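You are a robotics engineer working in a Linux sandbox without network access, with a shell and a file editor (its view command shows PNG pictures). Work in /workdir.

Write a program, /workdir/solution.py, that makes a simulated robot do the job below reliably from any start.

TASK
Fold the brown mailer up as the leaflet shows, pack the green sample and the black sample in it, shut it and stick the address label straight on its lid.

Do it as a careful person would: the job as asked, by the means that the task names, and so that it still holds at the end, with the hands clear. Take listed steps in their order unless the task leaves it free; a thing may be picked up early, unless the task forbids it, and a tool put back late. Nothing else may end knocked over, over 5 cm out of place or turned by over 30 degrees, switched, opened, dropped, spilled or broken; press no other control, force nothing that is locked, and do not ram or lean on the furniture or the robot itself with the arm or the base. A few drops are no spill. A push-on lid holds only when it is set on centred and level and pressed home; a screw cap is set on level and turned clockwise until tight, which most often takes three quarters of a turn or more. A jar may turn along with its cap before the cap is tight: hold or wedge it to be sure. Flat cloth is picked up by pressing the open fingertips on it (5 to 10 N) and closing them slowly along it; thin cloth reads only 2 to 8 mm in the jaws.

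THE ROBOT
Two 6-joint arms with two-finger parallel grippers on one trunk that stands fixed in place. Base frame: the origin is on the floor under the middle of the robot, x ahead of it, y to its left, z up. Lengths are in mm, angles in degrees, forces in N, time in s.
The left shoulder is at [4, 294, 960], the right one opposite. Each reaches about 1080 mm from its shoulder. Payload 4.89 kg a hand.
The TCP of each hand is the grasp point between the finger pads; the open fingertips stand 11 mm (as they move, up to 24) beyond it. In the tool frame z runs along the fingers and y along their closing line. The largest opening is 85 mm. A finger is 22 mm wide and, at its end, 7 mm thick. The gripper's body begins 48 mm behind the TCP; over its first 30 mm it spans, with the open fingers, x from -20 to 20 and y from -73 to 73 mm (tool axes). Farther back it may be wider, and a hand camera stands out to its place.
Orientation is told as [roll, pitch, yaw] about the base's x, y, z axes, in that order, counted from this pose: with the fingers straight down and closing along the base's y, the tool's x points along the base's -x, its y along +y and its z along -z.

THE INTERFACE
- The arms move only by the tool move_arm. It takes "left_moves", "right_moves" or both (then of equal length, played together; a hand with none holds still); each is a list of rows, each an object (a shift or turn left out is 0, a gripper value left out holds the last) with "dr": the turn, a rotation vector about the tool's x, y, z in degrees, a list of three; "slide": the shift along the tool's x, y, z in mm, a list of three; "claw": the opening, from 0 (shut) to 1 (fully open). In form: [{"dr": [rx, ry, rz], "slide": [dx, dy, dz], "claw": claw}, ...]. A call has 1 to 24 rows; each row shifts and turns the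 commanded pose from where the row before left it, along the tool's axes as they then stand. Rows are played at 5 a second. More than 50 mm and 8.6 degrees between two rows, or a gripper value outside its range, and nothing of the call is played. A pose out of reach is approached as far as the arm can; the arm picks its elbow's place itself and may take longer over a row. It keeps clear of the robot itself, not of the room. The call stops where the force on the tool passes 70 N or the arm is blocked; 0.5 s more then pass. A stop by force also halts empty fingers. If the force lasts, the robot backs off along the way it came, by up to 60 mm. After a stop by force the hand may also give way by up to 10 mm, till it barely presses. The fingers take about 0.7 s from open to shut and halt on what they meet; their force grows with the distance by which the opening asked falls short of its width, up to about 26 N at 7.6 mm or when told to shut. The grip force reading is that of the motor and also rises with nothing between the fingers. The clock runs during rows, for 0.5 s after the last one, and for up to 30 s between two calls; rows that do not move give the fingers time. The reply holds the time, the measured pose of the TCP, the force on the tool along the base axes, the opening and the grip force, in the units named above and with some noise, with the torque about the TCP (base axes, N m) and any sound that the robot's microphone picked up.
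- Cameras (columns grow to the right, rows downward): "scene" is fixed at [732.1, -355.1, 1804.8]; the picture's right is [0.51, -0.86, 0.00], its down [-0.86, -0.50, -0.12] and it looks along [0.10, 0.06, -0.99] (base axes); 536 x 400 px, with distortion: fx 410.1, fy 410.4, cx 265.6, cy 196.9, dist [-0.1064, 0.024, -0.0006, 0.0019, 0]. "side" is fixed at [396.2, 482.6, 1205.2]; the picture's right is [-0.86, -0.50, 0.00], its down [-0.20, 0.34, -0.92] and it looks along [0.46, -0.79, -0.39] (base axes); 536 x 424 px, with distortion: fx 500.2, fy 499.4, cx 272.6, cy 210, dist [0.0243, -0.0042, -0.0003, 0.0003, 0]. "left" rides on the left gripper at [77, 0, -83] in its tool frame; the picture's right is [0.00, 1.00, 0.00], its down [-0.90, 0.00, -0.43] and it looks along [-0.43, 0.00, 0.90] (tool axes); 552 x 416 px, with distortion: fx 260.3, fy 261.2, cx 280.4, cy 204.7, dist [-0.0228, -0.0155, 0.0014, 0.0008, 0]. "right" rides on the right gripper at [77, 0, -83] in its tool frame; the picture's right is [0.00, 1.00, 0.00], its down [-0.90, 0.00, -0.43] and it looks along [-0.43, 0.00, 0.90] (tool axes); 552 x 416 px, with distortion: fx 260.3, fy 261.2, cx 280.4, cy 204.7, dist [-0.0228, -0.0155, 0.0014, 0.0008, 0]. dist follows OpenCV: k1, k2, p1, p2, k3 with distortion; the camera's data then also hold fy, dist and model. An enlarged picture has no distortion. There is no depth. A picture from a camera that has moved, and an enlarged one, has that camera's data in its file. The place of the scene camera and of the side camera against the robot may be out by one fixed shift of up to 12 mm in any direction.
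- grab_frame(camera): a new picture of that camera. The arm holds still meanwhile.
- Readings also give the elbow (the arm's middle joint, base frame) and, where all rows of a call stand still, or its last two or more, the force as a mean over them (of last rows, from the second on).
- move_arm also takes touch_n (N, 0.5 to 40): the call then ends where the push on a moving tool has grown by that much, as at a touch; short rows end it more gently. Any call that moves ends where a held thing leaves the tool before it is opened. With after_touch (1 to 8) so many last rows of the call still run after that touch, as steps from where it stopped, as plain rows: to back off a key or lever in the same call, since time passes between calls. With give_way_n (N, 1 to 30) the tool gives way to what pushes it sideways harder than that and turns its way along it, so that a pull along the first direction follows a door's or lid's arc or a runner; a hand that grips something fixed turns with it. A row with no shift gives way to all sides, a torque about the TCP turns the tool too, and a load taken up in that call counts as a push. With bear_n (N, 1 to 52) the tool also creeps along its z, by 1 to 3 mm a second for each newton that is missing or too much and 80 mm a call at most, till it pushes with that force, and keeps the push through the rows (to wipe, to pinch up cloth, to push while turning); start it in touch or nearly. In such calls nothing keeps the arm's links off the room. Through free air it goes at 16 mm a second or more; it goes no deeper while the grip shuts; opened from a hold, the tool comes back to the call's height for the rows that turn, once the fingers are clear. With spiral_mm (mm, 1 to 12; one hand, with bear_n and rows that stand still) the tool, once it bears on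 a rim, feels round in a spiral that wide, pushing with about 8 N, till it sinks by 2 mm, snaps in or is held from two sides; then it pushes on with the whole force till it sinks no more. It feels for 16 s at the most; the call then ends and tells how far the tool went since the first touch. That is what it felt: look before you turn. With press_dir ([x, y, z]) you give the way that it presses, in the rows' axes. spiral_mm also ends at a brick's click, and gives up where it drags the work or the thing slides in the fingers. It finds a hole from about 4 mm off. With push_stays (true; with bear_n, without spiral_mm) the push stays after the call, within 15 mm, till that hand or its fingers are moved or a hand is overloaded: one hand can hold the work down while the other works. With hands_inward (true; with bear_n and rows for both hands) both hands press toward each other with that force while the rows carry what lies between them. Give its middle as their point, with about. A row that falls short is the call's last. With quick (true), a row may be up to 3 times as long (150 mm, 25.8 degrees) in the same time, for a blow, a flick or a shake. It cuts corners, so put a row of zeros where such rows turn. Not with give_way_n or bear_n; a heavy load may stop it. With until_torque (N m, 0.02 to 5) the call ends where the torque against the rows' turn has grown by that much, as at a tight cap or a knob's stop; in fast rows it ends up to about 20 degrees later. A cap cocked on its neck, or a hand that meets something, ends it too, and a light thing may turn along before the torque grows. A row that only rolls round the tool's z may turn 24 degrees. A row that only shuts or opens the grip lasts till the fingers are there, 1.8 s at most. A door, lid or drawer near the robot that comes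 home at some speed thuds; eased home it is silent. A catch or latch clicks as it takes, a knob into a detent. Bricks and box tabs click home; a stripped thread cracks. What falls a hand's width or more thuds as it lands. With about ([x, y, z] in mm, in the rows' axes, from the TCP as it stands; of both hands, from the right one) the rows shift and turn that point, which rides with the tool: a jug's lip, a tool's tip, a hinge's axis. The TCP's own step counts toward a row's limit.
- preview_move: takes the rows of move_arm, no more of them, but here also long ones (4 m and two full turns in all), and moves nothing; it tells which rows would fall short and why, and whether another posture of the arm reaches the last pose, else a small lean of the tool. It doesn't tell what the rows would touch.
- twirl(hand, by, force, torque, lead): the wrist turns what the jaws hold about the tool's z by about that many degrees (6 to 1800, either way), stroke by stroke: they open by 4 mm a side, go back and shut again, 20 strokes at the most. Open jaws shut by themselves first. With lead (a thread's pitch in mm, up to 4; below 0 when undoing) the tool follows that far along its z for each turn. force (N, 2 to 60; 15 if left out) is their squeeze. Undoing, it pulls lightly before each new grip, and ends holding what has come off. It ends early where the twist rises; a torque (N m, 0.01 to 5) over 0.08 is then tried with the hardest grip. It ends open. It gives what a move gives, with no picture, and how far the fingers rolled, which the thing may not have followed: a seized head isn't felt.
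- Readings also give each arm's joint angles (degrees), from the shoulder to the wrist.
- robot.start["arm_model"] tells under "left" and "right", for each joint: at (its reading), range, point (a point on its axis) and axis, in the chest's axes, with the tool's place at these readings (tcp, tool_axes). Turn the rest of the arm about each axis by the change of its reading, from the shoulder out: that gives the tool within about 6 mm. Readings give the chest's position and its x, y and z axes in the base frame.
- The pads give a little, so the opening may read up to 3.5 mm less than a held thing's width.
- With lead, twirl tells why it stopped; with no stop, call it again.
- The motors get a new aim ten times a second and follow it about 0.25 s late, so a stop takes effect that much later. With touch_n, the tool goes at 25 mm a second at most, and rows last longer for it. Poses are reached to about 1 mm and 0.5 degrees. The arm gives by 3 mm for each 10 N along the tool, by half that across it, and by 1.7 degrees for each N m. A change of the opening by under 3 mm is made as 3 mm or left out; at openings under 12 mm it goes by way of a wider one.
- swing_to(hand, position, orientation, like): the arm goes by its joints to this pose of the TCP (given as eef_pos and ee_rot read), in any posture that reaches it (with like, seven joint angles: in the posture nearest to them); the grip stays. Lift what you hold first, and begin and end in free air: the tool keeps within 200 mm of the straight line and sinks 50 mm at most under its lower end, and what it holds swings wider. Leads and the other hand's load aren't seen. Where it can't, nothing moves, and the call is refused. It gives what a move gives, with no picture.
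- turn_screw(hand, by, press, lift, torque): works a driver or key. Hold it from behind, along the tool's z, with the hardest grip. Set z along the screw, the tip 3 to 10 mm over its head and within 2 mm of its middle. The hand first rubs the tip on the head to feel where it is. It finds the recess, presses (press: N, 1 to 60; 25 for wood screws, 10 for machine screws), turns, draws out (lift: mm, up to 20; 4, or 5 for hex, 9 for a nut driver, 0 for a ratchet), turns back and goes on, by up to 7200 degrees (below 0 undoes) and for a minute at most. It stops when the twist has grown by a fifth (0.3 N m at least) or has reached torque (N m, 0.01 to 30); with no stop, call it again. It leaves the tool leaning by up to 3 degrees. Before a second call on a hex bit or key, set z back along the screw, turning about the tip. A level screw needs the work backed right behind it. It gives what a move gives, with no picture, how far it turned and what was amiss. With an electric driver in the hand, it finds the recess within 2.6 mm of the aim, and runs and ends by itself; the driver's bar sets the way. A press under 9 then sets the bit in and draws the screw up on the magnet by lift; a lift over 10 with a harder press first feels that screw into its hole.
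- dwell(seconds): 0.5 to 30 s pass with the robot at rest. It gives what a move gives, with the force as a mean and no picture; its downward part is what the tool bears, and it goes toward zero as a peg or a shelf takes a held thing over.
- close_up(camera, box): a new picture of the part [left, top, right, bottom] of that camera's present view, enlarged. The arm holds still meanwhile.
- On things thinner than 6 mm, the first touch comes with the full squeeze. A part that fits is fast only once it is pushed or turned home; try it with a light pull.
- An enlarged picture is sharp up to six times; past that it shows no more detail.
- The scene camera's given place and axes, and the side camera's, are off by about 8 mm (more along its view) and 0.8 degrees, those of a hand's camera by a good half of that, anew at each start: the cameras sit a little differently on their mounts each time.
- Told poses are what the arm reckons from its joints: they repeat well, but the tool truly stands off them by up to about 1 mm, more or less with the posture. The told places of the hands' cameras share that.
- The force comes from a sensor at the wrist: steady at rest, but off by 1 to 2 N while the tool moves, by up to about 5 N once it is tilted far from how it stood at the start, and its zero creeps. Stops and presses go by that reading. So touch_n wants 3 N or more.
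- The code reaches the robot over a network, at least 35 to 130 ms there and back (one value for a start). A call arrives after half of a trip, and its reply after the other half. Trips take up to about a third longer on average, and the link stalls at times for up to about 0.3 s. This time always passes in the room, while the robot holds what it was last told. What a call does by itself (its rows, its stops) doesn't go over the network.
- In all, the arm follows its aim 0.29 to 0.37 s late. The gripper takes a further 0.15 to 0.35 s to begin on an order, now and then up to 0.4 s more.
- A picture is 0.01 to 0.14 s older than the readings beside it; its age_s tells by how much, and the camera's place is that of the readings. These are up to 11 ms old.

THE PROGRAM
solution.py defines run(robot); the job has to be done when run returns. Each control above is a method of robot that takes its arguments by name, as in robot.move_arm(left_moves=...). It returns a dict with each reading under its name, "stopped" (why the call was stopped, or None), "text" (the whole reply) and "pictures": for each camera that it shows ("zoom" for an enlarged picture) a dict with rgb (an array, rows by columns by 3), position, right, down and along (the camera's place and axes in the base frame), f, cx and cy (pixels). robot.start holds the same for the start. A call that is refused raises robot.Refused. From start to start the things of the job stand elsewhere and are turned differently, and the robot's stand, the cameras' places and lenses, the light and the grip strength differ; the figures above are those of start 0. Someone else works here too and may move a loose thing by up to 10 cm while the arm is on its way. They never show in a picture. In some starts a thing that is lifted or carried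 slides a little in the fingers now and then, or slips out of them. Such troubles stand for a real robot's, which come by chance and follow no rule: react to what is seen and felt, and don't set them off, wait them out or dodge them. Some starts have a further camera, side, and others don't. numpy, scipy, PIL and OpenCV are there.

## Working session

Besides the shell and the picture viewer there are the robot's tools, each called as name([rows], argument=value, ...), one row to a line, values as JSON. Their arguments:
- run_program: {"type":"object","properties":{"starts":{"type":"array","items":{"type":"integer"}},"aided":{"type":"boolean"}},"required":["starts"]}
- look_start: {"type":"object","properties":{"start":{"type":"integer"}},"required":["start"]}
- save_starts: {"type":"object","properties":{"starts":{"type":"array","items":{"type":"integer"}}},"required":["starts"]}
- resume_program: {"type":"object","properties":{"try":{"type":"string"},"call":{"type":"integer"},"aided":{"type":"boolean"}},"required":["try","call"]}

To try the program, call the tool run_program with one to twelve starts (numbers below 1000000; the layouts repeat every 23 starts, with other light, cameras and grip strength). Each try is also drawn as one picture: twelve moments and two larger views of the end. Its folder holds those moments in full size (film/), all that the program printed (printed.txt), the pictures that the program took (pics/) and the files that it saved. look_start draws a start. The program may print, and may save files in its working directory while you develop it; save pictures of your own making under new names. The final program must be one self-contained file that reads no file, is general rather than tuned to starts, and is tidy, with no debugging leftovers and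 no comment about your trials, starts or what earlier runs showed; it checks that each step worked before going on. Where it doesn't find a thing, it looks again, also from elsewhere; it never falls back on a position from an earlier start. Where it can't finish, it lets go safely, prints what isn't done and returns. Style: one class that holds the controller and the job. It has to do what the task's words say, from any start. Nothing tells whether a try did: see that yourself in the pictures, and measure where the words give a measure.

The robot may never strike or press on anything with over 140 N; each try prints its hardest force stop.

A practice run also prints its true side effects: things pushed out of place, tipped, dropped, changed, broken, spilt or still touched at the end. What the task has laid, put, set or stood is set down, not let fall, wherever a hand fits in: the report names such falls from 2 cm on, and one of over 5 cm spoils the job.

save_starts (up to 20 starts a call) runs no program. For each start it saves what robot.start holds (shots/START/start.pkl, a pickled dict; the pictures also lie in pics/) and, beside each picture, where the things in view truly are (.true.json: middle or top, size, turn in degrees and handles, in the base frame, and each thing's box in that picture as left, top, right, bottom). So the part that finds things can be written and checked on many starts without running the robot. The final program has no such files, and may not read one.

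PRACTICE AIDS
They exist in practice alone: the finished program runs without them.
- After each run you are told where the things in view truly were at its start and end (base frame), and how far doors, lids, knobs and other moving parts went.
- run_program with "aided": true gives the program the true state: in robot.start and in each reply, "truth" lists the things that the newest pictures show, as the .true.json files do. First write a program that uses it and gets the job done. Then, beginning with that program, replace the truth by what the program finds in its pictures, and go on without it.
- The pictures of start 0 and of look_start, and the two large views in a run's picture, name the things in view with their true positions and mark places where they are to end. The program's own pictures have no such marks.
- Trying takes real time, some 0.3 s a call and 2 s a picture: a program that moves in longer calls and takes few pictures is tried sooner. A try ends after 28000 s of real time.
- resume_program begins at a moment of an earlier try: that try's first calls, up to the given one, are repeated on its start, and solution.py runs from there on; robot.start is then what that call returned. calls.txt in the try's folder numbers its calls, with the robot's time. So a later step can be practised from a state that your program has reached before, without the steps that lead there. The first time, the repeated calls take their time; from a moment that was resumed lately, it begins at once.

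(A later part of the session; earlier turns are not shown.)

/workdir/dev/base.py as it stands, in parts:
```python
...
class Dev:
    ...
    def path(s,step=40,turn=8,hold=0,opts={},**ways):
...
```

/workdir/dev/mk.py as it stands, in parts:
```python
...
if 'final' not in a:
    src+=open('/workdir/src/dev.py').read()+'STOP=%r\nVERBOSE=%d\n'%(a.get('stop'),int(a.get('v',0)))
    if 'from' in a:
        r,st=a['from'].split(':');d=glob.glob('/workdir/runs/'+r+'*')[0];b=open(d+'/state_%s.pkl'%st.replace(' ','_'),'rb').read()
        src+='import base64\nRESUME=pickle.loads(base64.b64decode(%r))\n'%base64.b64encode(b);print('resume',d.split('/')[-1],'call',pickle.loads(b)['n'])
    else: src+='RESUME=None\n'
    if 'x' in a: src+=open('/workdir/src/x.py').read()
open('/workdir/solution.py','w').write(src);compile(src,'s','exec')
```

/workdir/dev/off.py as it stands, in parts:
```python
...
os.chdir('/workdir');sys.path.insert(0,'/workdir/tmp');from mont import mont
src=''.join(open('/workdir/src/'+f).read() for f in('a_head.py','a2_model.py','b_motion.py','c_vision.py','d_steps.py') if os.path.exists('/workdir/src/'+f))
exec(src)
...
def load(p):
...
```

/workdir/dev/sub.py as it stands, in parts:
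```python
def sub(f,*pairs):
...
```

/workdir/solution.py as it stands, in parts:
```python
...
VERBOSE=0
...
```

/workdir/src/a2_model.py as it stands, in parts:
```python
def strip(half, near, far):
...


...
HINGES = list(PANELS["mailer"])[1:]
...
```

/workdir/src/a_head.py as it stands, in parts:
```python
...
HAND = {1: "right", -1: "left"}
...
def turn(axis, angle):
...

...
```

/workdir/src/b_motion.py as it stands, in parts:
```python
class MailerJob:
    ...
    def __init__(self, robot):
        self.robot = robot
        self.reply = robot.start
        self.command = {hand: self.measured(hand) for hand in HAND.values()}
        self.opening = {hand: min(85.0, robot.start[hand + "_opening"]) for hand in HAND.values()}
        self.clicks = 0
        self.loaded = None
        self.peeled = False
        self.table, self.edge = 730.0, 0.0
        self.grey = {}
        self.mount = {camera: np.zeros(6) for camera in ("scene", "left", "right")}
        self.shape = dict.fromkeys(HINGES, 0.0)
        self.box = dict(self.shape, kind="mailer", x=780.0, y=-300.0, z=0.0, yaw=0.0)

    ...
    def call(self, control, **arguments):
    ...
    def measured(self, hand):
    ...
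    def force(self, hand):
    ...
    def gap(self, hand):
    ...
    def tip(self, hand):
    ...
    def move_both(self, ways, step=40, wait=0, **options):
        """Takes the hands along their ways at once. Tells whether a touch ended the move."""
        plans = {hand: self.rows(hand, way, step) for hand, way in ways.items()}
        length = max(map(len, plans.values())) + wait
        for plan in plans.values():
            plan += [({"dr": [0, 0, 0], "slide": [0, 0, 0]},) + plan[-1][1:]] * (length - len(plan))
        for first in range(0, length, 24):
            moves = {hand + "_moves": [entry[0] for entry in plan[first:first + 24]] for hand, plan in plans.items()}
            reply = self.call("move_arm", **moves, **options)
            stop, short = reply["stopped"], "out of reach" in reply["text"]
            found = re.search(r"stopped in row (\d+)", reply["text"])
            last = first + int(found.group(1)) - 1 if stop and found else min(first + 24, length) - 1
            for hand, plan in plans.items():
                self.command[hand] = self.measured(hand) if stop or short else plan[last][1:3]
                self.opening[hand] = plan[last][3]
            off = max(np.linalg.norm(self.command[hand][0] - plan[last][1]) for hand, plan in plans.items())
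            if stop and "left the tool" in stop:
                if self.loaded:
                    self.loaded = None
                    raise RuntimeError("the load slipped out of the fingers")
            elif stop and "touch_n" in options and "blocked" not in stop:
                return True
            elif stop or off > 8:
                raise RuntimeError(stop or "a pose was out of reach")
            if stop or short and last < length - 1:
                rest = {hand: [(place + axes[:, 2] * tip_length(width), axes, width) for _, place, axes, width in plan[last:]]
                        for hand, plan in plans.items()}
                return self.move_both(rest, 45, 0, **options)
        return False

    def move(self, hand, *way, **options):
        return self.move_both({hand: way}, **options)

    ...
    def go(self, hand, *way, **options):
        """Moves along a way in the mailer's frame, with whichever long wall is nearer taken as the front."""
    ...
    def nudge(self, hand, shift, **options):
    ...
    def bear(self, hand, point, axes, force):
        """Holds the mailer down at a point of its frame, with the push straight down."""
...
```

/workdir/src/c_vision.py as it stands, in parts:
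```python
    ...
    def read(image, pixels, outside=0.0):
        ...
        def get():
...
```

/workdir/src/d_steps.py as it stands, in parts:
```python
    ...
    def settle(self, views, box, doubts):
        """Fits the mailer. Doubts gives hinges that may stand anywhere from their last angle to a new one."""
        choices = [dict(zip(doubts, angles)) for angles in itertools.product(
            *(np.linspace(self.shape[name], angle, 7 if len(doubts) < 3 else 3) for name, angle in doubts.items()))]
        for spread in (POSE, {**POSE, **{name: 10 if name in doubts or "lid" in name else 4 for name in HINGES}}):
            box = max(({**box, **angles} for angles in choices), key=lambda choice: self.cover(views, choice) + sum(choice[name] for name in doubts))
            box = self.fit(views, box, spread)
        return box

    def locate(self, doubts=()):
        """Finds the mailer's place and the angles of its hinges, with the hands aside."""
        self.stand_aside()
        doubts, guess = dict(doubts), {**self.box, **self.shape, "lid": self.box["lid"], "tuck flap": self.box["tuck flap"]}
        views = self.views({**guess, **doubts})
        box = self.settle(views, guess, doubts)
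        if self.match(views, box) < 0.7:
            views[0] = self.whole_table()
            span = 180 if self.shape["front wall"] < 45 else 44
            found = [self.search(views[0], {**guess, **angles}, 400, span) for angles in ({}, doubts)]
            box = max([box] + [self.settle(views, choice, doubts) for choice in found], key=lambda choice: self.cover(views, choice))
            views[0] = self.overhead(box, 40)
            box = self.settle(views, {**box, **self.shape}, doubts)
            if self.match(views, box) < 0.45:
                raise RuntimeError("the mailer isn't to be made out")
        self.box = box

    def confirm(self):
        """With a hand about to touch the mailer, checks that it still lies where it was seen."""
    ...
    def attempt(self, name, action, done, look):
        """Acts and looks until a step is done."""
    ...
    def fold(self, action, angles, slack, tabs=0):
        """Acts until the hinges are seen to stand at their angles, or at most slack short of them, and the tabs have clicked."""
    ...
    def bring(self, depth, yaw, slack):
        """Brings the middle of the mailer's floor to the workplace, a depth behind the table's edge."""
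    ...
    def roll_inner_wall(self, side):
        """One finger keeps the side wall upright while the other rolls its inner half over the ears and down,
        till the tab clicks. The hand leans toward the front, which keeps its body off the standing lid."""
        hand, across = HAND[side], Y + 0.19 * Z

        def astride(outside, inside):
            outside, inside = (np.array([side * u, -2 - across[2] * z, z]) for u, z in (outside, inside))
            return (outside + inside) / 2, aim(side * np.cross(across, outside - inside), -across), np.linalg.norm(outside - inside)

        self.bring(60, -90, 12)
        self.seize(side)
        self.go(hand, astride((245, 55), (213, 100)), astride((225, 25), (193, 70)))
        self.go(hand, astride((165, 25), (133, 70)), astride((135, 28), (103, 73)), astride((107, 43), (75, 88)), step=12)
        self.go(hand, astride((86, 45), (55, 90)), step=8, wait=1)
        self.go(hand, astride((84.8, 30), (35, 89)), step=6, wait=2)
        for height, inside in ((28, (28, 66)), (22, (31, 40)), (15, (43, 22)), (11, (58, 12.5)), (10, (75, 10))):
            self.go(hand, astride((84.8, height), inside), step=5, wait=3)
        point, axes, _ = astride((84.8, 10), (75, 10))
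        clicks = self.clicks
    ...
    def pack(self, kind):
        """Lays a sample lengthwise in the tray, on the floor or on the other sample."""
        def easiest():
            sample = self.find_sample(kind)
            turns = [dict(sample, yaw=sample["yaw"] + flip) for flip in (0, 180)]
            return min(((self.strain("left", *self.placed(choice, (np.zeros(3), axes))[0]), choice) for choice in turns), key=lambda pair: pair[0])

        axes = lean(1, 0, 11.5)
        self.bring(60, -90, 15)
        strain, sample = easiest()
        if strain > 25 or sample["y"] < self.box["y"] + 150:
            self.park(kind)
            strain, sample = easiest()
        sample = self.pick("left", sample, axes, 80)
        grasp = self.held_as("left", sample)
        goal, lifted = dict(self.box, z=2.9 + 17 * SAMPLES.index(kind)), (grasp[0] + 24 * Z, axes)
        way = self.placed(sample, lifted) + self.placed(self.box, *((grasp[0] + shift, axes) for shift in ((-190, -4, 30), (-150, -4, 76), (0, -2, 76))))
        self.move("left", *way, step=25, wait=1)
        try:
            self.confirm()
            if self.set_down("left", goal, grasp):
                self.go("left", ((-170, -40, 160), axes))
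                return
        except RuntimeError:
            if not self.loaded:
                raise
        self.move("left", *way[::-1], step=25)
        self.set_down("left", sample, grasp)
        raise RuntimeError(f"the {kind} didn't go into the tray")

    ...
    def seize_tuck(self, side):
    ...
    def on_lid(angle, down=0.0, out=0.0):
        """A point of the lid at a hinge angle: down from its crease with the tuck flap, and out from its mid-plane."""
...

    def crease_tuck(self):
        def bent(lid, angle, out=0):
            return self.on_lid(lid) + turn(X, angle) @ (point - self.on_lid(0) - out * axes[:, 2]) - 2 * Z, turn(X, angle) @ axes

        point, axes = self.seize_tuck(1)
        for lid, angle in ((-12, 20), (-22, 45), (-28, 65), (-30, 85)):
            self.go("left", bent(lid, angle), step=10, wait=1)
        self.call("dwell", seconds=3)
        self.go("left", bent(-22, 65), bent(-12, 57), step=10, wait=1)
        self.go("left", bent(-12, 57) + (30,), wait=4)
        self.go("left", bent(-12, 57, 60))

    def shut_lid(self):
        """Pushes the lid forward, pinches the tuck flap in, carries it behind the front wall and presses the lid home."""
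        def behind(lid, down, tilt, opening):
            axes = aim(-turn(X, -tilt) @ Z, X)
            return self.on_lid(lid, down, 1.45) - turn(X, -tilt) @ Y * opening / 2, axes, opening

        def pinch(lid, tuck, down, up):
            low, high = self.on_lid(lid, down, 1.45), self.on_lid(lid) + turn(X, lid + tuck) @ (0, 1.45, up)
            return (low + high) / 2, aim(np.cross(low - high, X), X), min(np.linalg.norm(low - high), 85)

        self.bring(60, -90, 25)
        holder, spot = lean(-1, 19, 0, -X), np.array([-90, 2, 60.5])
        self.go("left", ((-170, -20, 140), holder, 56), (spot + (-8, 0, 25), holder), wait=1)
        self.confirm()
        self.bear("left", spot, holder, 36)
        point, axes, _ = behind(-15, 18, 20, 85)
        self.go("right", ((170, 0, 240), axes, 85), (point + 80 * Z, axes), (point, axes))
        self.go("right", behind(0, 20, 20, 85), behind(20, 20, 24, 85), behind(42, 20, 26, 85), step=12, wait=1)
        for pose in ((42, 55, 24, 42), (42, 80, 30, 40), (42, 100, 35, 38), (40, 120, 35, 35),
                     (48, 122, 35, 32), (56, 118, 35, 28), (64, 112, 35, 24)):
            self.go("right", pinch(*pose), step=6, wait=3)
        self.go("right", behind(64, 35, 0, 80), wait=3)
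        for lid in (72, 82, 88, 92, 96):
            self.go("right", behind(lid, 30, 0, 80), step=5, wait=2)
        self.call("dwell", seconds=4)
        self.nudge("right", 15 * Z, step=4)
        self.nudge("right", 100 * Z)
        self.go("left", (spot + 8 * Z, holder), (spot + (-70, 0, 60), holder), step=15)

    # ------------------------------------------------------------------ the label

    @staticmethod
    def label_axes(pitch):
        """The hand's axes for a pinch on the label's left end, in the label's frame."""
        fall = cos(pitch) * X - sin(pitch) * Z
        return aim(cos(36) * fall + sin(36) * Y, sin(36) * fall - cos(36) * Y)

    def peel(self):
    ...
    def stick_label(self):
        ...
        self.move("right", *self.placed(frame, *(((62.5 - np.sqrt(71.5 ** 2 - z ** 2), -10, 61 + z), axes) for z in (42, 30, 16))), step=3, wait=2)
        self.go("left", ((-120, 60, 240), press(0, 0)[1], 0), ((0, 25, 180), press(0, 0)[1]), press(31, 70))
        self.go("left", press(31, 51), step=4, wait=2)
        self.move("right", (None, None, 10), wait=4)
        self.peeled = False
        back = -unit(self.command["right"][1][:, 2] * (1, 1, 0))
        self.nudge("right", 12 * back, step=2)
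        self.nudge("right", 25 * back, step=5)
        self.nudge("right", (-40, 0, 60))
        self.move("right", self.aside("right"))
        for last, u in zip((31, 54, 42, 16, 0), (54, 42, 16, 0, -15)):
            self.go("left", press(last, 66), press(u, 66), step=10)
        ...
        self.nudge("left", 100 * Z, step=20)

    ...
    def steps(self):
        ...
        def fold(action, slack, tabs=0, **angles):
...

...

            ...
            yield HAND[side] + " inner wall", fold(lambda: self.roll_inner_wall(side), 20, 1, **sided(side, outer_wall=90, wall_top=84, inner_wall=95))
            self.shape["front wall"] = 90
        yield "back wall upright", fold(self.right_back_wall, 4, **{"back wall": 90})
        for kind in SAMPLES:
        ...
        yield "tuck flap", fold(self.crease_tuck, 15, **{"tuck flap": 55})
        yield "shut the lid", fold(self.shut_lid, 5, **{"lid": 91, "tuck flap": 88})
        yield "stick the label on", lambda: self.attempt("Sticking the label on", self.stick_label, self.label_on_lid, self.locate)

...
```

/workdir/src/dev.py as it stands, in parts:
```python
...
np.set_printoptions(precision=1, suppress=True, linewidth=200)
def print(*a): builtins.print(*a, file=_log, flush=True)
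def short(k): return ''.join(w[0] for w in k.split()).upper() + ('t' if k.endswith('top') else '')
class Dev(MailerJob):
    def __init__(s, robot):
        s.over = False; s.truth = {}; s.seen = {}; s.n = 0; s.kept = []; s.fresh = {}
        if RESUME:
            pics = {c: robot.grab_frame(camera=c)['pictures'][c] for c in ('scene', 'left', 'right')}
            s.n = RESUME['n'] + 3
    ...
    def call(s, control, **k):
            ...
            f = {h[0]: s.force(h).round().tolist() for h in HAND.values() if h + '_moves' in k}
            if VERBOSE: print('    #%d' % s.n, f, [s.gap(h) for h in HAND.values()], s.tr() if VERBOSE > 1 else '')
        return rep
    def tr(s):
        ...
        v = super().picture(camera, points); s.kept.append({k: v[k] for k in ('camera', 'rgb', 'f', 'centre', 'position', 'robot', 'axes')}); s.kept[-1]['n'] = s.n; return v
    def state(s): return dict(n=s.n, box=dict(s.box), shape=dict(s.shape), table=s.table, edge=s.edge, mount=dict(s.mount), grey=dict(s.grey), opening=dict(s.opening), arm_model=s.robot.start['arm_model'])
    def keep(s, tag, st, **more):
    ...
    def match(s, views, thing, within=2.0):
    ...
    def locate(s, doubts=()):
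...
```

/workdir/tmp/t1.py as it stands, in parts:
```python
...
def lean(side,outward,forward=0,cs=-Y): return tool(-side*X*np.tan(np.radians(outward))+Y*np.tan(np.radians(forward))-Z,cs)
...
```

View /workdir/tmp/a.png

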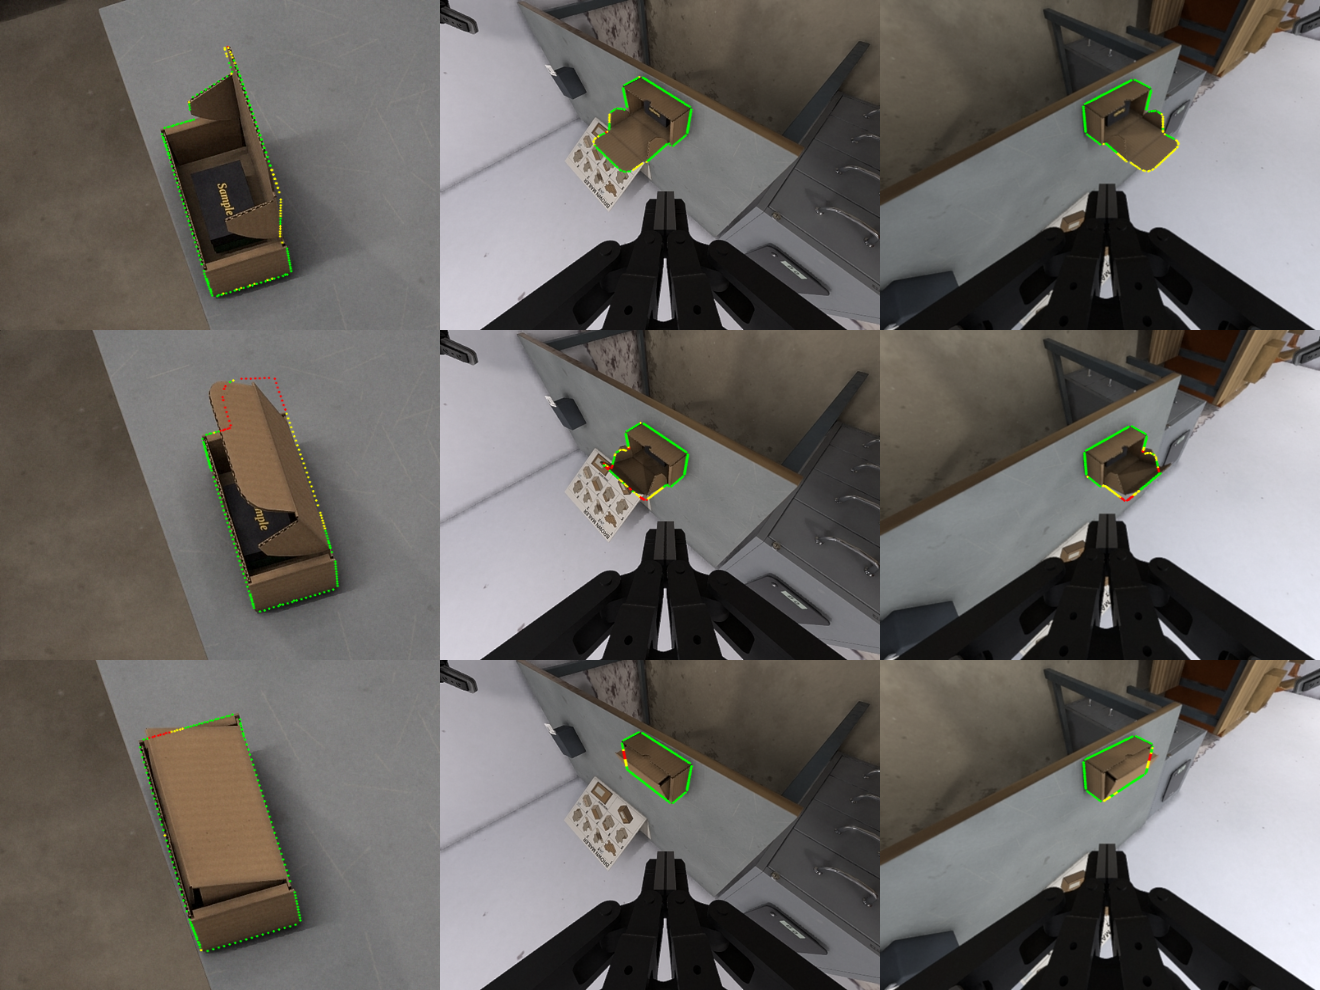

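```bash
cd /workdir && python3 - <<'EOF'
import re
s=open('src/dev.py').read()
s=s.replace("""def print(*a): builtins.print(*a, file=_log, flush=True)""","""_verb = open('verb.txt', 'w')
def print(*a): builtins.print(*a, file=_log, flush=True); builtins.print(*a, file=_verb, flush=True)""")
s=s.replace("""            if VERBOSE: print('    #%d' % s.n, f, [s.gap(h) for h in HAND.values()], s.tr() if VERBOSE > 1 else '')""","""            builtins.print('    #%d' % s.n, f, [s.gap(h) for h in HAND.values()], s.tr(), file=_verb, flush=True)""")
s=s.replace("""        if RESUME:
            pics =""","""        global RESUME
        if RESUMES:
            RESUME = min(RESUMES, key=lambda r: abs(r['t'] - robot.start['t']))
            pics =""")
s=s.replace("def state(s): return dict(n=s.n,","def state(s): return dict(n=s.n, t=s.reply['t'],")
open('src/dev.py','w').write(s)
m=open('dev/mk.py').read()
a=m.index("    if 'from' in a:"); b=m.index("    if 'x' in a")
m=m[:a]+"""    L=[]
    if 'from' in a:
        rs,st=a['from'].split(':')
        for r in rs.split(','):
            d=glob.glob('/workdir/runs/'+r+'*')[0];S=pickle.load(open(d+'/state_%s.pkl'%st.replace(' ','_'),'rb'))
            S['t']=float([l.split()[1] for l in open(d+'/calls.txt') if l.split()[0]==str(S['n'])][0]);L.append(S);print('resume',d.split('/')[-1],'call',S['n'],'t',S['t'])
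    src+='import base64\\nRESUME=None\\nRESUMES=pickle.loads(base64.b64decode(%r))\\n'%base64.b64encode(pickle.dumps(L))
"""+m[b:]
open('dev/mk.py','w').write(m)
EOF
cat > dev/V.sh <<'EOF'
#!/bin/bash
# V.sh RUN "STEP regex" NLINES "hinges to keep regex": verbose trace from a step on
cd /workdir; d=$(ls -d runs/$1* | tail -1); echo $d; grep -A${3:-40} -E "^== .*$2" $d/verb.txt | python3 -c "
import sys,re
keep=re.compile('^('+sys.argv[1]+')$')
for l in sys.stdin:
    l=l.rstrip().replace('.0,',',').replace('.0]',']').replace(\"'\",'').replace('-0,','0,').replace('-0]','0]').replace(', ',',')
    l=re.sub(r' ([A-Za-z]+)=[-0-9/]+',lambda m:m.group(0) if keep.match(m.group(1)) else '',l)
    print(l.strip()[:150])
" "${4:-L|TF|BW|FW}"
EOF
chmod +x dev/V.sh
python3 dev/mk.py from="056_start56,056_start60,056_start61:tuck flap" stop="stick the label on"
cat > dev/t8.py <<'EOF'
exec(open('/workdir/dev/off.py').read())
for r in sorted(glob.glob('runs/05[16]_*')):
    try: S=pickle.load(open(r+'/state_back_wall_upright.pkl','rb'))
    except: continue
    out=[]
    for f in sorted(glob.glob(r+'/v/*locate.pkl')):
        n=int(os.path.basename(f)[:4])
        if S['n']<=n<=S['n']+32:
            d=pickle.load(open(f,'rb'));b=d['after']['box'];T=d['truth']
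            tf=T.get('lid');m=T['brown mailer']
            v=(turn(Z,-m['yaw'])@(np.array(tf['centre'])-m['centre']))[1]
            out.append('BW%.0f L%.0f TF%.0f (lid v %.0f, L %.0f)'%(b['back wall'],b['lid'],b['tuck flap'],v,tf['now']))
    print(r[5:],' | '.join(out[:2]))
EOF
python3 dev/t8.py
```

```text
resume 056_start56 call 396 t 612.2
resume 056_start60 call 385 t 600.1
resume 056_start61 call 431 t 714.6
051_start46 BW88 L4 TF-1 (lid v 42, L 1) | BW89 L2 TF-0 (lid v 42, L 1)
051_start47 BW88 L3 TF-0 (lid v 42, L 0) | BW89 L0 TF0 (lid v 42, L 0)
051_start48 BW88 L3 TF-2 (lid v 43, L 0) | BW90 L0 TF-1 (lid v 43, L 0)
051_start49 BW88 L3 TF-0 (lid v 43, L 0) | BW89 L1 TF0 (lid v 43, L 0)
051_start55 BW89 L2 TF-1 (lid v 43, L 0) | BW89 L1 TF-1 (lid v 43, L 0)
051_start58 BW86 L5 TF-1 (lid v 43, L 0) | BW89 L1 TF0 (lid v 43, L 0)
056_start50 BW88 L4 TF-0 (lid v 42, L 1) | BW89 L2 TF0 (lid v 42, L 1)
056_start52 BW84 L10 TF-4 (lid v 43, L 0) | BW90 L2 TF-1 (lid v 40, L 0)
056_start54 BW88 L2 TF-2 (lid v 42, L -0) | BW89 L1 TF-1 (lid v 43, L -0)
056_start56 BW86 L8 TF-1 (lid v 42, L 1) | BW90 L3 TF-0 (lid v 39, L 1)
056_start59 BW80 L16 TF-1 (lid v 42, L 1) | BW84 L13 TF-4 (lid v 40, L 1)
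056_start60 BW88 L3 TF-2 (lid v 42, L 1) | BW89 L2 TF-1 (lid v 42, L 1)
056_start61 BW83 L12 TF-5 (lid v 41, L 1) | BW84 L16 TF-6 (lid v 40, L 1)
056_start62 BW87 L4 TF-2 (lid v 43, L 0) | BW89 L1 TF-2 (lid v 43, L 0)
```

resume_program(try="056_start56", call=396, aided=true)

```text
start 56: the program ran to its end; ended at 746 s after 84 calls; force stops 0; side effects: none; picture: runs/057_start56/film.png
truly, at the start (base frame, mm): brown mailer middle [718.0, -495.0, 731.0], turned -103.0 degrees; green sample middle [739.0, -46.0, 738.0], turned -80.0 degrees; brown mailer inside top [722.0, -496.0, 733.0], turned -103.0 degrees; black sample middle [752.0, -189.0, 738.0], turned 66.0 degrees; address label middle [855.0, -661.0, 806.0], turned -113.0 degrees; brown mailer right front ear middle [629.0, -575.0, 731.0], turned to -0.0 degrees (shut 90.0, open 0.0); brown mailer front wall middle [650.0, -479.0, 731.0], turned to 0.0 degrees (shut 90.0, open 0.0); brown mailer right outer wall middle [694.0, -605.0, 731.0], turned to -0.0 degrees (shut 90.0, open 0.0); brown mailer right wall top middle [686.0, -637.0, 731.0], turned to -0.0 degrees (shut 90.0, open 0.0); brown mailer right inner wall middle [679.0, -668.0, 731.0], turned to -0.0 degrees (shut 90.0, open 0.0); brown mailer left front ear middle [672.0, -384.0, 731.0], turned to -0.0 degrees (shut 90.0, open 0.0)
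truly, at the end (base frame, mm): brown mailer middle [666.0, -152.0, 731.0], turned -94.0 degrees; green sample middle [668.0, -153.0, 741.0], turned -93.0 degrees; brown mailer inside top [670.0, -152.0, 733.0], turned -94.0 degrees; black sample middle [668.0, -152.0, 758.0], turned -92.0 degrees; address label middle [855.0, -661.0, 806.0], turned -113.0 degrees; brown mailer right wall top middle [661.0, -232.0, 791.0], turned to 87.2 degrees (shut 90.0, open 0.0); brown mailer right front ear middle [637.0, -230.0, 759.0], turned to 89.3 degrees (shut 90.0, open 0.0); brown mailer left wall top middle [671.0, -72.0, 791.0], turned to 87.7 degrees (shut 90.0, open 0.0); brown mailer left front ear middle [647.0, -70.0, 759.0], turned to 89.3 degrees (shut 90.0, open 0.0); brown mailer right outer wall middle [661.0, -235.0, 761.0], turned to 89.5 degrees (shut 90.0, open 0.0); brown mailer right inner wall middle [661.0, -228.0, 762.0], turned to 92.1 degrees (shut 90.0, open 0.0); brown mailer right lid wing middle [664.0, -221.0, 768.0], turned to 96.5 degrees (shut 90.0, open 0.0); brown mailer left outer wall middle [671.0, -68.0, 761.0], turned to 89.5 degrees (shut 90.0, open 0.0); brown mailer left inner wall middle [671.0, -76.0, 762.0], turned to 91.6 degrees (shut 90.0, open 0.0); brown mailer left lid wing middle [673.0, -82.0, 768.0], turned to 95.9 degrees (shut 90.0, open 0.0); brown mailer right back ear middle [684.0, -233.0, 759.0], turned to 89.3 degrees (shut 90.0, open 0.0)
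truly, parts that move: brown mailer right front ear turns from 90 (shut) to 0 (open) degrees: -0 at the start, -17.4 to 157.8 on the way, 89.3 at the end; brown mailer front wall turns from 90 (shut) to 0 (open) degrees: 0 at the start, 0 to 144.4 on the way, 89.5 at the end; brown mailer right outer wall turns from 90 (shut) to 0 (open) degrees: -0 at the start, -0.2 to 90.9 on the way, 89.5 at the end; brown mailer right wall top turns from 90 (shut) to 0 (open) degrees: -0 at the start, -0 to 100 on the way, 87.2 at the end; brown mailer right inner wall turns from 90 (shut) to 0 (open) degrees: -0 at the start, -0 to 109.3 on the way, 92.1 at the end; brown mailer left front ear turns from 90 (shut) to 0 (open) degrees: -0 at the start, -17.4 to 155.6 on the way, 89.3 at the end; brown mailer left outer wall turns from 90 (shut) to 0 (open) degrees: -0 at the start, -0.2 to 90.5 on the way, 89.5 at the end; brown mailer left wall top turns from 90 (shut) to 0 (open) degrees: -0 at the start, -0 to 99.3 on the way, 87.7 at the end
```

resume_program(try="056_start61", call=431, aided=true)

```text
start 61: the program ran to its end; ended at 860 s after 85 calls; force stops 0; side effects: none; picture: runs/058_start61/film.png
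truly, at the start (base frame, mm): brown mailer middle [723.0, -459.0, 731.0], turned -101.0 degrees; green sample middle [676.0, -246.0, 738.0], turned 6.0 degrees; brown mailer inside top [727.0, -459.0, 733.0], turned -101.0 degrees; black sample middle [705.0, -75.0, 738.0], turned -22.0 degrees; address label middle [760.0, -758.0, 806.0], turned -73.0 degrees; brown mailer right front ear middle [636.0, -541.0, 731.0], turned to -0.0 degrees (shut 90.0, open 0.0); brown mailer front wall middle [654.0, -445.0, 731.0], turned to 0.0 degrees (shut 90.0, open 0.0); brown mailer right inner wall middle [689.0, -633.0, 731.0], turned to -0.0 degrees (shut 90.0, open 0.0); brown mailer right wall top middle [695.0, -602.0, 731.0], turned to -0.0 degrees (shut 90.0, open 0.0); brown mailer right outer wall middle [701.0, -569.0, 731.0], turned to -0.0 degrees (shut 90.0, open 0.0); brown mailer left inner wall middle [758.0, -284.0, 731.0], turned to -0.0 degrees (shut 90.0, open 0.0); brown mailer left front ear middle [674.0, -349.0, 731.0], turned to -0.0 degrees (shut 90.0, open 0.0)
truly, at the end (base frame, mm): brown mailer middle [670.0, -155.0, 731.0], turned -97.0 degrees; green sample middle [669.0, -155.0, 741.0], turned -98.0 degrees; brown mailer inside top [674.0, -156.0, 733.0], turned -97.0 degrees; black sample middle [669.0, -155.0, 758.0], turned -98.0 degrees; address label middle [760.0, -758.0, 806.0], turned -73.0 degrees; brown mailer right wall top middle [660.0, -235.0, 790.0], turned to 92.6 degrees (shut 90.0, open 0.0); brown mailer right front ear middle [636.0, -232.0, 759.0], turned to 89.3 degrees (shut 90.0, open 0.0); brown mailer right outer wall middle [660.0, -238.0, 761.0], turned to 89.5 degrees (shut 90.0, open 0.0); brown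 mailer left wall top middle [680.0, -76.0, 790.0], turned to 94.0 degrees (shut 90.0, open 0.0); brown mailer right inner wall middle [661.0, -231.0, 762.0], turned to 86.7 degrees (shut 90.0, open 0.0); brown mailer right lid wing middle [664.0, -225.0, 768.0], turned to 95.0 degrees (shut 90.0, open 0.0); brown mailer left front ear middle [656.0, -73.0, 759.0], turned to 89.3 degrees (shut 90.0, open 0.0); brown mailer right back ear middle [683.0, -238.0, 759.0], turned to 89.3 degrees (shut 90.0, open 0.0); brown mailer left outer wall middle [680.0, -72.0, 761.0], turned to 89.5 degrees (shut 90.0, open 0.0); brown mailer left inner wall middle [679.0, -79.0, 761.0], turned to 85.3 degrees (shut 90.0, open 0.0); brown mailer left lid wing middle [681.0, -86.0, 768.0], turned to 95.9 degrees (shut 90.0, open 0.0)
truly, parts that move: brown mailer right front ear turns from 90 (shut) to 0 (open) degrees: -0 at the start, -18.2 to 158.4 on the way, 89.3 at the end; brown mailer front wall turns from 90 (shut) to 0 (open) degrees: 0 at the start, 0 to 144.7 on the way, 89.2 at the end; brown mailer right inner wall turns from 90 (shut) to 0 (open) degrees: -0 at the start, -0 to 109.2 on the way, 86.7 at the end; brown mailer right wall top turns from 90 (shut) to 0 (open) degrees: -0 at the start, -0 to 100 on the way, 92.6 at the end; brown mailer right outer wall turns from 90 (shut) to 0 (open) degrees: -0 at the start, -0.3 to 90.8 on the way, 89.5 at the end; brown mailer left inner wall turns from 90 (shut) to 0 (open) degrees: -0 at the start, -0 to 109.2 on the way, 85.3 at the end; brown mailer left front ear turns from 90 (shut) to 0 (open) degrees: -0 at the start, -18.2 to 159.8 on the way, 89.3 at the end; brown mailer left outer wall turns from 90 (shut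) to 0 (open) degrees: -0 at the start, -0.2 to 90.4 on the way, 89.5 at the end
```

```bash
cd /workdir; ls runs | tail -2; dev/V.sh 057 "tuck flap" 50 "L|TF|BW"; dev/V.sh 058 "tuck flap" 18 "L|TF|BW"
```

```text
057_start56
058_start61
runs/057_start56
== #400 t613 tuck flap
#401 {l: [0,0,1]} [0,84.8] [662 -152 731 y-92 t0] BW=90
#405 {l: [0,0,1]} [0,84.8] [662 -152 731 y-92 t0] BW=90
#406 {l: [1,0,1]} [0,2.9] [663 -151 731 y-93 t0] BW=90
#407 {l: [0,-1,7]} [0,2.9] [665 -151 739 y-93 t10] BW=90 L=6 TF=24
#408 {l: [2,0,9]} [0,2.9] [667 -151 743 y-93 t16] BW=90 L=7 TF=54
#409 {l: [3,1,12]} [0,2.9] [668 -151 745 y-93 t20] BW=90 L=7 TF=79
#410 {l: [0,1,16]} [0,2.9] [668 -151 745 y-93 t19] BW=90 L=6 TF=98
#412 {l: [2,0,6]} [0,2.9] [666 -151 737 y-93 t7] BW=90 TF=64
#413 {l: [1,0,1]} [0,29.9] [665 -151 731 y-93 t0] BW=90 TF=55
#414 {l: [2,0,1]} [0,29.9] [665 -151 731 y-93 t0] BW=90 TF=55
#415 {l: [1,0,1]} [0,0] [665 -151 731 y-93 t0] TF=55
#418 t641 locate d68 y-152 yaw-93.4 err(1.0 -0.8 -0.4) m0.96 BW=92 TF=58/55
== #418 t641 shut the lid
#419 {l: [0,0,1]} [0,55.9] [665 -151 731 y-93 t0] BW=90 TF=55
#423 {l: [0,0,1]} [0,55.9] [665 -151 731 y-93 t0] BW=90 TF=55
#424 {l: [-1,0,23]} [0,57.7] [665 -151 731 y-93 t0] BW=90 TF=55
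#425 {l: [-2,0,33]} [0,59.3] [665 -151 731 y-93 t0] BW=90 TF=55
#426 {r: [-1,0,0]} [85.3,59.3] [665 -151 732 y-93 t0] BW=90 TF=55
#427 {r: [3,0,1]} [85.3,59.3] [665 -151 731 y-93 t0] BW=91 L=38 TF=55
#428 {r: [9,1,3]} [68.1,59.3] [665 -151 731 y-94 t0] L=28 TF=68
#429 {r: [3,1,12]} [62.4,59.3] [665 -151 731 y-94 t0] L=27 TF=84
#430 {r: [2,-2,21]} [56.4,59.3] [665 -151 731 y-94 t0] L=22 TF=100
#431 {r: [7,0,13]} [51.2,59.3] [665 -151 731 y-94 t0] L=18 TF=113
#432 {r: [6,-1,18]} [51.5,59.3] [665 -151 731 y-94 t0] L=23 TF=113
#433 {r: [4,-2,22]} [52.8,59.3] [665 -151 731 y-94 t0] L=27 TF=110
#434 {r: [1,-2,27]} [55.1,59.3] [665 -151 731 y-94 t0] L=32 TF=104
#435 {r: [4,0,2]} [81.1,59.3] [665 -151 731 y-94 t0] L=58 TF=64
#436 {r: [3,0,2]} [80.9,59.3] [664 -151 731 y-94 t0] L=67 TF=64
#437 {r: [2,1,3]} [80.9,59.3] [664 -152 731 y-94 t0] L=78 TF=64
#438 {r: [1,0,5]} [80.9,59.3] [664 -152 731 y-94 t0] L=84 TF=60
#439 {r: [1,0,8]} [81.6,59.3] [664 -152 731 y-94 t0] L=84 TF=53
#440 {r: [2,0,11]} [82.4,59.3] [665 -152 731 y-94 t0] L=85 TF=50
#442 {r: [2,1,0]} [80.3,59.3] [665 -152 731 y-94 t0] L=76 TF=51
#443 {r: [0,1,-1]} [80.3,59.3] [665 -152 731 y-94 t0] BW=91 L=51 TF=51
#444 text: stopped in row 4 (left hand): the held thing left the tool; the commanded pose is now the measured one
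#444 {l: [0,0,0]} [80.3,55.6] [664 -152 731 y-94 t0] BW=91 L=51 TF=51
#445 {l: [0,0,0]} [80.3,55.1] [664 -152 731 y-94 t0] L=51 TF=51
#446 {r: [-2,1,-2],l: [1,0,1]} [0,0] [664 -152 731 y-94 t0] TF=51
#449 t693 locate d67 y-152 yaw-94.5 err(1.2 -0.2 -0.5) m0.98 BW=91 L=50 TF=53/51
#450 {l: [1,0,1]} [0,56.7] [664 -152 731 y-94 t0] BW=91 L=51 TF=51
#454 {l: [1,0,1]} [0,56.7] [664 -152 731 y-94 t0] BW=91 L=51 TF=51
#455 {l: [-8,8,32]} [0,52.8] [665 -152 731 y-94 t0] BW=91 L=51 TF=51
#456 {l: [0,0,25]} [0,58] [665 -152 733 y-94 t1] BW=91 L=51 TF=51
#457 {r: [-1,1,0]} [85.3,58] [665 -152 732 y-94 t1] BW=91 L=51 TF=51
#458 {r: [0,0,0]} [85.3,58] [665 -152 732 y-94 t1] L=51 TF=51
#459 {r: [-1,0,0]} [60.3,58] [665 -152 732 y-94 t1] L=51 TF=51
#460 {r: [-1,1,0]} [57.7,58] [665 -152 732 y-94 t1] L=52 TF=60
#461 {r: [-2,0,0]} [49.9,58] [665 -152 732 y-94 t0] L=53 TF=89
#462 {r: [-3,-1,1]} [38.5,58] [665 -152 732 y-94 t0] L=50 TF=112
#463 {r: [-2,0,1]} [35.9,58] [666 -152 732 y-94 t0] L=56 TF=114
runs/058_start61
== #435 t716 tuck flap
#436 {l: [0,0,0]} [0,85.2] [661 -152 731 y-92 t0] BW=90
#440 {l: [0,0,0]} [0,85.2] [661 -152 731 y-92 t0] BW=90
#441 {l: [0,0,0]} [0,2.9] [660 -151 732 y-92 t0] BW=90
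#442 {l: [-2,1,6]} [0,3.1] [675 -152 735 y-92 t4] BW=90 L=6 TF=17
#443 {l: [0,2,11]} [0,3.1] [677 -152 739 y-92 t11] BW=90 L=8 TF=49
#444 {l: [2,2,13]} [0,3.1] [677 -152 742 y-92 t15] BW=90 L=9 TF=72
#445 {l: [3,2,13]} [0,3.1] [678 -153 743 y-92 t17] BW=90 L=10 TF=94
#447 {l: [1,2,5]} [0,3.1] [675 -153 733 y-92 t2] BW=90 TF=59
#448 {l: [1,2,0]} [0,30] [675 -153 731 y-92 t0] BW=90 TF=53
#449 {l: [1,1,0]} [0,30] [675 -153 731 y-92 t0] BW=90 TF=53
#450 {l: [0,0,0]} [0,0] [675 -153 731 y-92 t0] TF=53
#453 t745 locate d77 y-154 yaw-92.7 err(0.2 -0.8 -0.7) m0.96 BW=91 TF=56/53
== #453 t745 shut the lid
#454 {l: [0,0,0]} [0,55.9] [675 -153 731 y-92 t0] BW=90 TF=53
#458 {l: [0,0,0]} [0,55.9] [675 -153 731 y-92 t0] BW=90 TF=53
#459 {l: [-1,0,23]} [0,58.3] [675 -153 732 y-92 t0] BW=90 TF=52
#460 {l: [-3,1,33]} [0,60] [675 -153 732 y-92 t0] BW=90 TF=52
#461 {r: [-1,-2,0]} [84.8,60] [675 -153 732 y-93 t0] BW=90 TF=52
```

```bash
cd /workdir; dev/V.sh 058 "shut the lid" 60 "L|TF" | tail -n +7 | cut -c1-110
```

```text
#461 {r: [-1,-2,0]} [84.8,60] [675 -153 732 y-93 t0] TF=52
#462 {r: [2,-1,3]} [85.2,60] [675 -153 731 y-93 t0] L=36 TF=52
#463 {r: [-1,0,2]} [60.8,60] [675 -153 731 y-93 t0] L=37 TF=61
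#464 text: stopped in row 5 (right hand): the held thing left the tool; the commanded pose is now the measured
#464 {r: [0,0,2]} [56.4,55.6] [675 -153 731 y-93 t0] L=40 TF=80
#465 {r: [0,-1,2]} [56.4,55.6] [675 -153 731 y-93 t0] L=40 TF=80
#466 {r: [-2,-2,3]} [48,55.6] [675 -153 731 y-93 t0] L=39 TF=101
#467 {r: [1,0,2]} [38.9,55.6] [676 -153 731 y-92 t0] L=36 TF=118
#468 {r: [1,0,3]} [36.8,55.6] [676 -153 731 y-92 t0] L=42 TF=120
#469 {r: [-1,-1,6]} [36.4,55.6] [676 -153 731 y-92 t0] L=49 TF=116
#470 {r: [0,0,6]} [36.8,55.6] [676 -153 731 y-92 t0] L=57 TF=112
#471 {r: [3,-2,4]} [81.1,55.6] [674 -154 731 y-93 t0] L=56 TF=109
#472 {r: [3,-4,3]} [81.1,55.6] [669 -155 732 y-97 t0] L=62 TF=108
#473 {r: [0,-2,4]} [80.8,55.6] [669 -155 731 y-97 t0] L=75 TF=102
#474 {r: [0,-2,4]} [80.8,55.6] [669 -155 731 y-97 t0] L=83 TF=96
#475 {r: [0,-2,4]} [80.8,55.6] [669 -155 731 y-97 t0] L=89 TF=91
#476 {r: [1,-1,6]} [81.1,55.6] [669 -155 731 y-97 t0] L=92 TF=88
#478 {r: [0,0,0]} [80,55.6] [669 -155 731 y-97 t0] L=92 TF=88
#479 {r: [0,0,0]} [80,55.6] [669 -155 731 y-97 t0] L=92 TF=88
#480 {l: [0,0,0]} [80,54.8] [669 -155 731 y-97 t0] L=92 TF=88
#481 {r: [0,-2,-1],l: [0,0,0]} [0,0] [669 -155 731 y-97 t0]
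#482 {l: [0,1,1]} [0,0] [669 -155 731 y-97 t0]
#485 t803 locate d71 y-156 yaw-96.9 err(-0.1 -0.7 0.1) m1.00 L=93 TF=83
#486 {l: [0,0,1]} [0,55.9] [669 -155 731 y-97 t0] L=92 TF=88
#490 {l: [-1,0,1]} [0,55.9] [669 -155 731 y-97 t0] L=92 TF=88
#491 {l: [-2,1,24]} [0,58] [669 -155 732 y-97 t0] L=92 TF=88
#492 {l: [-3,1,32]} [0,59.5] [669 -155 732 y-97 t0] L=92 TF=88
#493 {r: [0,-1,0]} [85.2,60] [669 -155 732 y-97 t0] L=91 TF=88
#494 {r: [0,-1,0]} [85.2,59.5] [669 -155 732 y-97 t0] L=91 TF=88
#495 {r: [0,0,0]} [61.2,59.5] [669 -155 732 y-97 t0] L=91 TF=88
#496 {r: [0,0,1]} [55.9,59.5] [669 -155 732 y-97 t0] L=91 TF=88
#497 {r: [0,-1,0]} [49.2,59.5] [669 -155 732 y-97 t0] L=91 TF=88
#498 {r: [1,0,0]} [37.9,59.5] [670 -155 732 y-97 t0] L=91 TF=88
#499 {r: [1,0,-1]} [35.2,59.5] [670 -155 732 y-97 t0] L=91 TF=88
#500 {r: [1,0,0]} [35.2,59.5] [670 -155 732 y-97 t0] L=91 TF=88
#501 {r: [0,0,0]} [35.2,59.5] [670 -155 732 y-97 t0] L=91 TF=88
#502 {r: [0,0,-1]} [80,59.5] [670 -155 732 y-97 t0] L=91 TF=88
#503 {r: [1,0,0]} [80,59.5] [670 -155 732 y-97 t0] L=91 TF=88
#504 {r: [0,0,0]} [80,59.5] [670 -155 732 y-97 t0] L=91 TF=89
#505 {r: [0,0,0]} [80,59.5] [670 -155 732 y-97 t0] L=91 TF=89
#506 {r: [1,0,2]} [80.4,59.5] [670 -155 731 y-97 t0] L=91 TF=89
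#507 {r: [0,0,7]} [81.1,59.5] [670 -155 731 y-97 t0] L=92 TF=88
#509 {r: [0,0,0]} [80,59.5] [670 -155 732 y-97 t0] L=92 TF=88
#510 {r: [0,0,0]} [80,59.5] [670 -155 732 y-97 t0] L=92 TF=88
#511 text: stopped in row 4 (left hand): the held thing left the tool; the commanded pose is now the measured 
#511 {l: [0,0,0]} [80,46.8] [670 -155 731 y-97 t0] L=92 TF=88
#512 {l: [0,0,0]} [80,55.6] [670 -155 731 y-97 t0] L=92 TF=88
#513 {r: [0,-2,-1],l: [0,0,0]} [0,0] [670 -155 731 y-97 t0]
#516 t859 locate d72 y-156 yaw-97.1 err(-0.0 -1.1 -0.1) m1.00 L=93 TF=88
The mailer is folded,packed,shut and labelled.
```

```bash
cd /workdir && cat dev/sub.py && python3 - <<'EOF'
import sys; sys.path.insert(0,'dev')
from sub import sub
sub('b_motion.py',
("""            reply = self.call("move_arm", **moves, **options)
""","""            pushes = {hand: self.force(hand)[2] for hand in HAND.values() if hand not in ways}
            reply = self.call("move_arm", **moves, **options)
"""),
("""            if stop and "left the tool" in stop:
""","""            for hand, push in pushes.items():
                if stop and push - self.force(hand)[2] > 8:
                    self.press_again(hand)
            if stop and "left the tool" in stop:
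"""),
("""    def move(self, hand, *way, **options):
""","""    def press_again(self, hand):
        \"\"\"A stop of one hand eases the other one too: takes that back to where it was pressing.\"\"\"
        point = self.tip(hand), self.command[hand][1]
        self.command[hand] = self.measured(hand)
        self.move(hand, point, step=6, wait=2)

    def move(self, hand, *way, **options):
"""),
("""        self.peeled = False
        self.table""","""        self.lid_home = self.peeled = False
        self.table"""))
sub('d_steps.py',
("""{name: 10 if name in doubts or "lid" in name else 4 for name in HINGES}""","""{name: 10 if name in doubts or "wing" in name else 4 for name in HINGES}"""),
("""        strain, sample = easiest()
        if strain > 25 or sample["y"] < self.box["y"] + 150:""","""        strain, sample = easiest()
        if strain > 25 or sample["y"] < self.box["y"] + 215:"""),
("""    def crease_tuck(self):
        def bent(lid, angle, out=0):
            return self.on_lid(lid) + turn(X, angle) @ (point - self.on_lid(0) - out * axes[:, 2]) - 2 * Z, turn(X, angle) @ axes

        point, axes = self.seize_tuck(1)
        for lid, angle in ((-12, 20), (-22, 45), (-28, 65), (-30, 85)):
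            self.go("left", bent(lid, angle), step=10, wait=1)
        self.call("dwell", seconds=3)
        self.go("left", bent(-22, 65), bent(-12, 57), step=10, wait=1)
        self.go("left", bent(-12, 57) + (30,), wait=4)
        self.go("left", bent(-12, 57, 60))
""","""    def pin(self, side):
        \"\"\"Holds the tray down by the outer edge of a side wall, clear of the lid.\"\"\"
        hand, axes, spot = HAND[side], lean(side, 19, 0, side * X), np.array([side * 90, 2, 60.5])
        self.go(hand, ((side * 170, -20, 140), axes, 56), (spot + (side * 8, 0, 25), axes), wait=1)
        self.confirm()
        self.bear(hand, spot, axes, 36)

    def unpin(self, side):
        axes, spot = lean(side, 19, 0, side * X), np.array([side * 90, 2, 60.5])
        self.go(HAND[side], (spot + 8 * Z, axes), (spot + (side * 70, 0, 60), axes), step=15)

    def crease_tuck(self):
        def bent(lid, angle, out=0):
            return self.on_lid(lid) + turn(X, angle) @ (point - self.on_lid(0) - out * axes[:, 2]), turn(X, angle) @ axes

        point, axes = self.seize_tuck(1)
        self.pin(1)
        self.go("left", bent(-5, 20), bent(-10, 45), step=10, wait=1)
        self.go("left", bent(-14, 65), step=10, wait=1)
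        self.go("left", bent(-16, 87), step=10, wait=1)
        self.call("dwell", seconds=3)
        self.go("left", bent(-8, 68), bent(0, 56), step=10, wait=1)
        self.go("left", bent(0, 56) + (30,), wait=4)
        self.go("left", bent(0, 56, 60))
        self.unpin(1)
"""),
("""        self.bring(60, -90, 25)
        holder, spot = lean(-1, 19, 0, -X), np.array([-90, 2, 60.5])
        self.go("left", ((-170, -20, 140), holder, 56), (spot + (-8, 0, 25), holder), wait=1)
        self.confirm()
        self.bear("left", spot, holder, 36)
""","""        self.bring(60, -90, 20)
        self.pin(-1)
"""),
("""behind(20, 20, 24, 85), behind(42, 20, 26, 85), step=12, wait=1)
""","""behind(20, 20, 26, 85), behind(42, 20, 32, 85), step=12, wait=1)
        self.go("right", behind(42, 20, 32, 56), step=4, wait=4)
"""),
("""((42, 55, 24, 42), (42, 80, 30, 40), (42, 100, 35, 38),""","""((42, 55, 24, 37), (42, 80, 30, 37), (42, 100, 35, 37),"""),
("""        self.go("right", behind(64, 35, 0, 80), wait=3)
""","""        self.go("right", behind(64, 35, 0, 80), wait=3)
"""),
("""        self.call("dwell", seconds=4)
        self.nudge("right", 15 * Z, step=4)
        self.nudge("right", 100 * Z)
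        self.go("left", (spot + 8 * Z, holder), (spot + (-70, 0, 60), holder), step=15)
""","""        self.call("dwell", seconds=4)
        push = self.force("right")[2]
        self.nudge("right", 15 * Z, step=4)
        self.nudge("right", 100 * Z, wait=2)
        self.lid_home = push - self.force("right")[2] < 13
        self.unpin(-1)

    def close_mailer(self):
        angles = {"lid": 91, "tuck flap": 88}
        self.attempt("Shutting the lid", self.shut_lid, lambda: self.lid_home and self.box["lid"] > 85, lambda: self.locate(angles))
        self.shape.update(angles)
"""),
("""            self.bring(60, -90, 25)
            self.peel()""","""            self.bring(60, -90, 12)
            self.peel()"""),
("""        self.nudge("right", (-40, 0, 60))
""","""        self.nudge("right", (-60, -20, 15))
"""),
("""            self.shape["front wall"] = 90
        yield "back wall upright", fold(self.right_back_wall, 4, **{"back wall": 90})""","""            self.shape["front wall"] = 90
        yield "back wall upright", fold(self.right_back_wall, 5, **{"back wall": 90})"""),
("""fold(self.shut_lid, 5, **{"lid": 91, "tuck flap": 88})""","""self.close_mailer"""))
EOF
cat > dev/t8.py <<'EOF'
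exec(open('/workdir/dev/off.py').read())
for r in sorted(glob.glob('runs/05[16]_*')):
    try: S=pickle.load(open(r+'/state_back_wall_upright.pkl','rb'))
    except: continue
    out=[]
    for f in sorted(glob.glob(r+'/v/*locate.pkl')):
        n=int(os.path.basename(f)[:4])
        if S['n']<=n<=S['n']+18:
            j,d,vs=load(f);guess={**j.box,**j.shape,'lid':0,'tuck flap':0}
            b=j.settle(vs[:3],guess,d['doubts'])
            out.append('BW%.0f L%.0f TF%.0f m%.2f'%(b['back wall'],b['lid'],b['tuck flap'],j.match(vs[:3],b)))
    print(r[5:],' | '.join(out[:2]))
EOF
python3 dev/t8.py
```

```text
def sub(f,*pairs):
    f='/workdir/src/'+f;s=open(f).read()
    for a,b in pairs:
        assert s.count(a)==1,(s.count(a),a)
        s=s.replace(a,b)
    open(f,'w').write(s)
051_start46 BW89 L3 TF-0 m0.99
051_start47 BW88 L2 TF-0 m0.95
051_start48 BW89 L2 TF-1 m0.89
051_start49 BW89 L2 TF-0 m0.99
051_start55 BW89 L2 TF-1 m0.98 | BW89 L1 TF-1 m0.98
051_start58 BW88 L2 TF0 m0.99
056_start50 BW88 L3 TF0 m0.96 | BW89 L1 TF0 m0.96
056_start52 BW89 L2 TF-1 m1.00 | BW91 L1 TF-0 m1.00
056_start54 BW89 L2 TF-1 m0.98
056_start56 BW88 L3 TF0 m0.99 | BW91 L2 TF-0 m0.99
056_start59 BW90 L2 TF-0 m0.98 | BW91 L2 TF-0 m0.98
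056_start60 BW89 L2 TF-1 m0.98
056_start61 BW85 L5 TF6 m0.94 | BW90 L2 TF0 m0.96
056_start62 BW88 L2 TF-2 m0.97
```

```bash
cd /workdir && python3 - <<'EOF'
import sys; sys.path.insert(0,'dev')
from sub import sub
sub('d_steps.py',
("""        doubts, guess = dict(doubts), {**self.box, **self.shape, "lid": self.box["lid"], "tuck flap": self.box["tuck flap"]}
""","""        ajar = {name: self.box[name] for name in ("lid", "tuck flap") if abs(self.box[name] - self.shape[name]) > 15}
        doubts, guess = dict(doubts), {**self.box, **self.shape, **ajar}
"""),
("""            self.shape["front wall"] = 90
        yield "back wall upright", fold(self.right_back_wall, 5,""","""            self.shape.update({"front wall": 90, "back wall": 90})
        yield "back wall upright", fold(self.right_back_wall, 6,"""))
EOF
python3 dev/mk.py from="056_start56,056_start60,056_start61:tuck flap" stop="stick the label on"
```

```text
resume 056_start56 call 396 t 612.2
resume 056_start60 call 385 t 600.1
resume 056_start61 call 431 t 714.6
```

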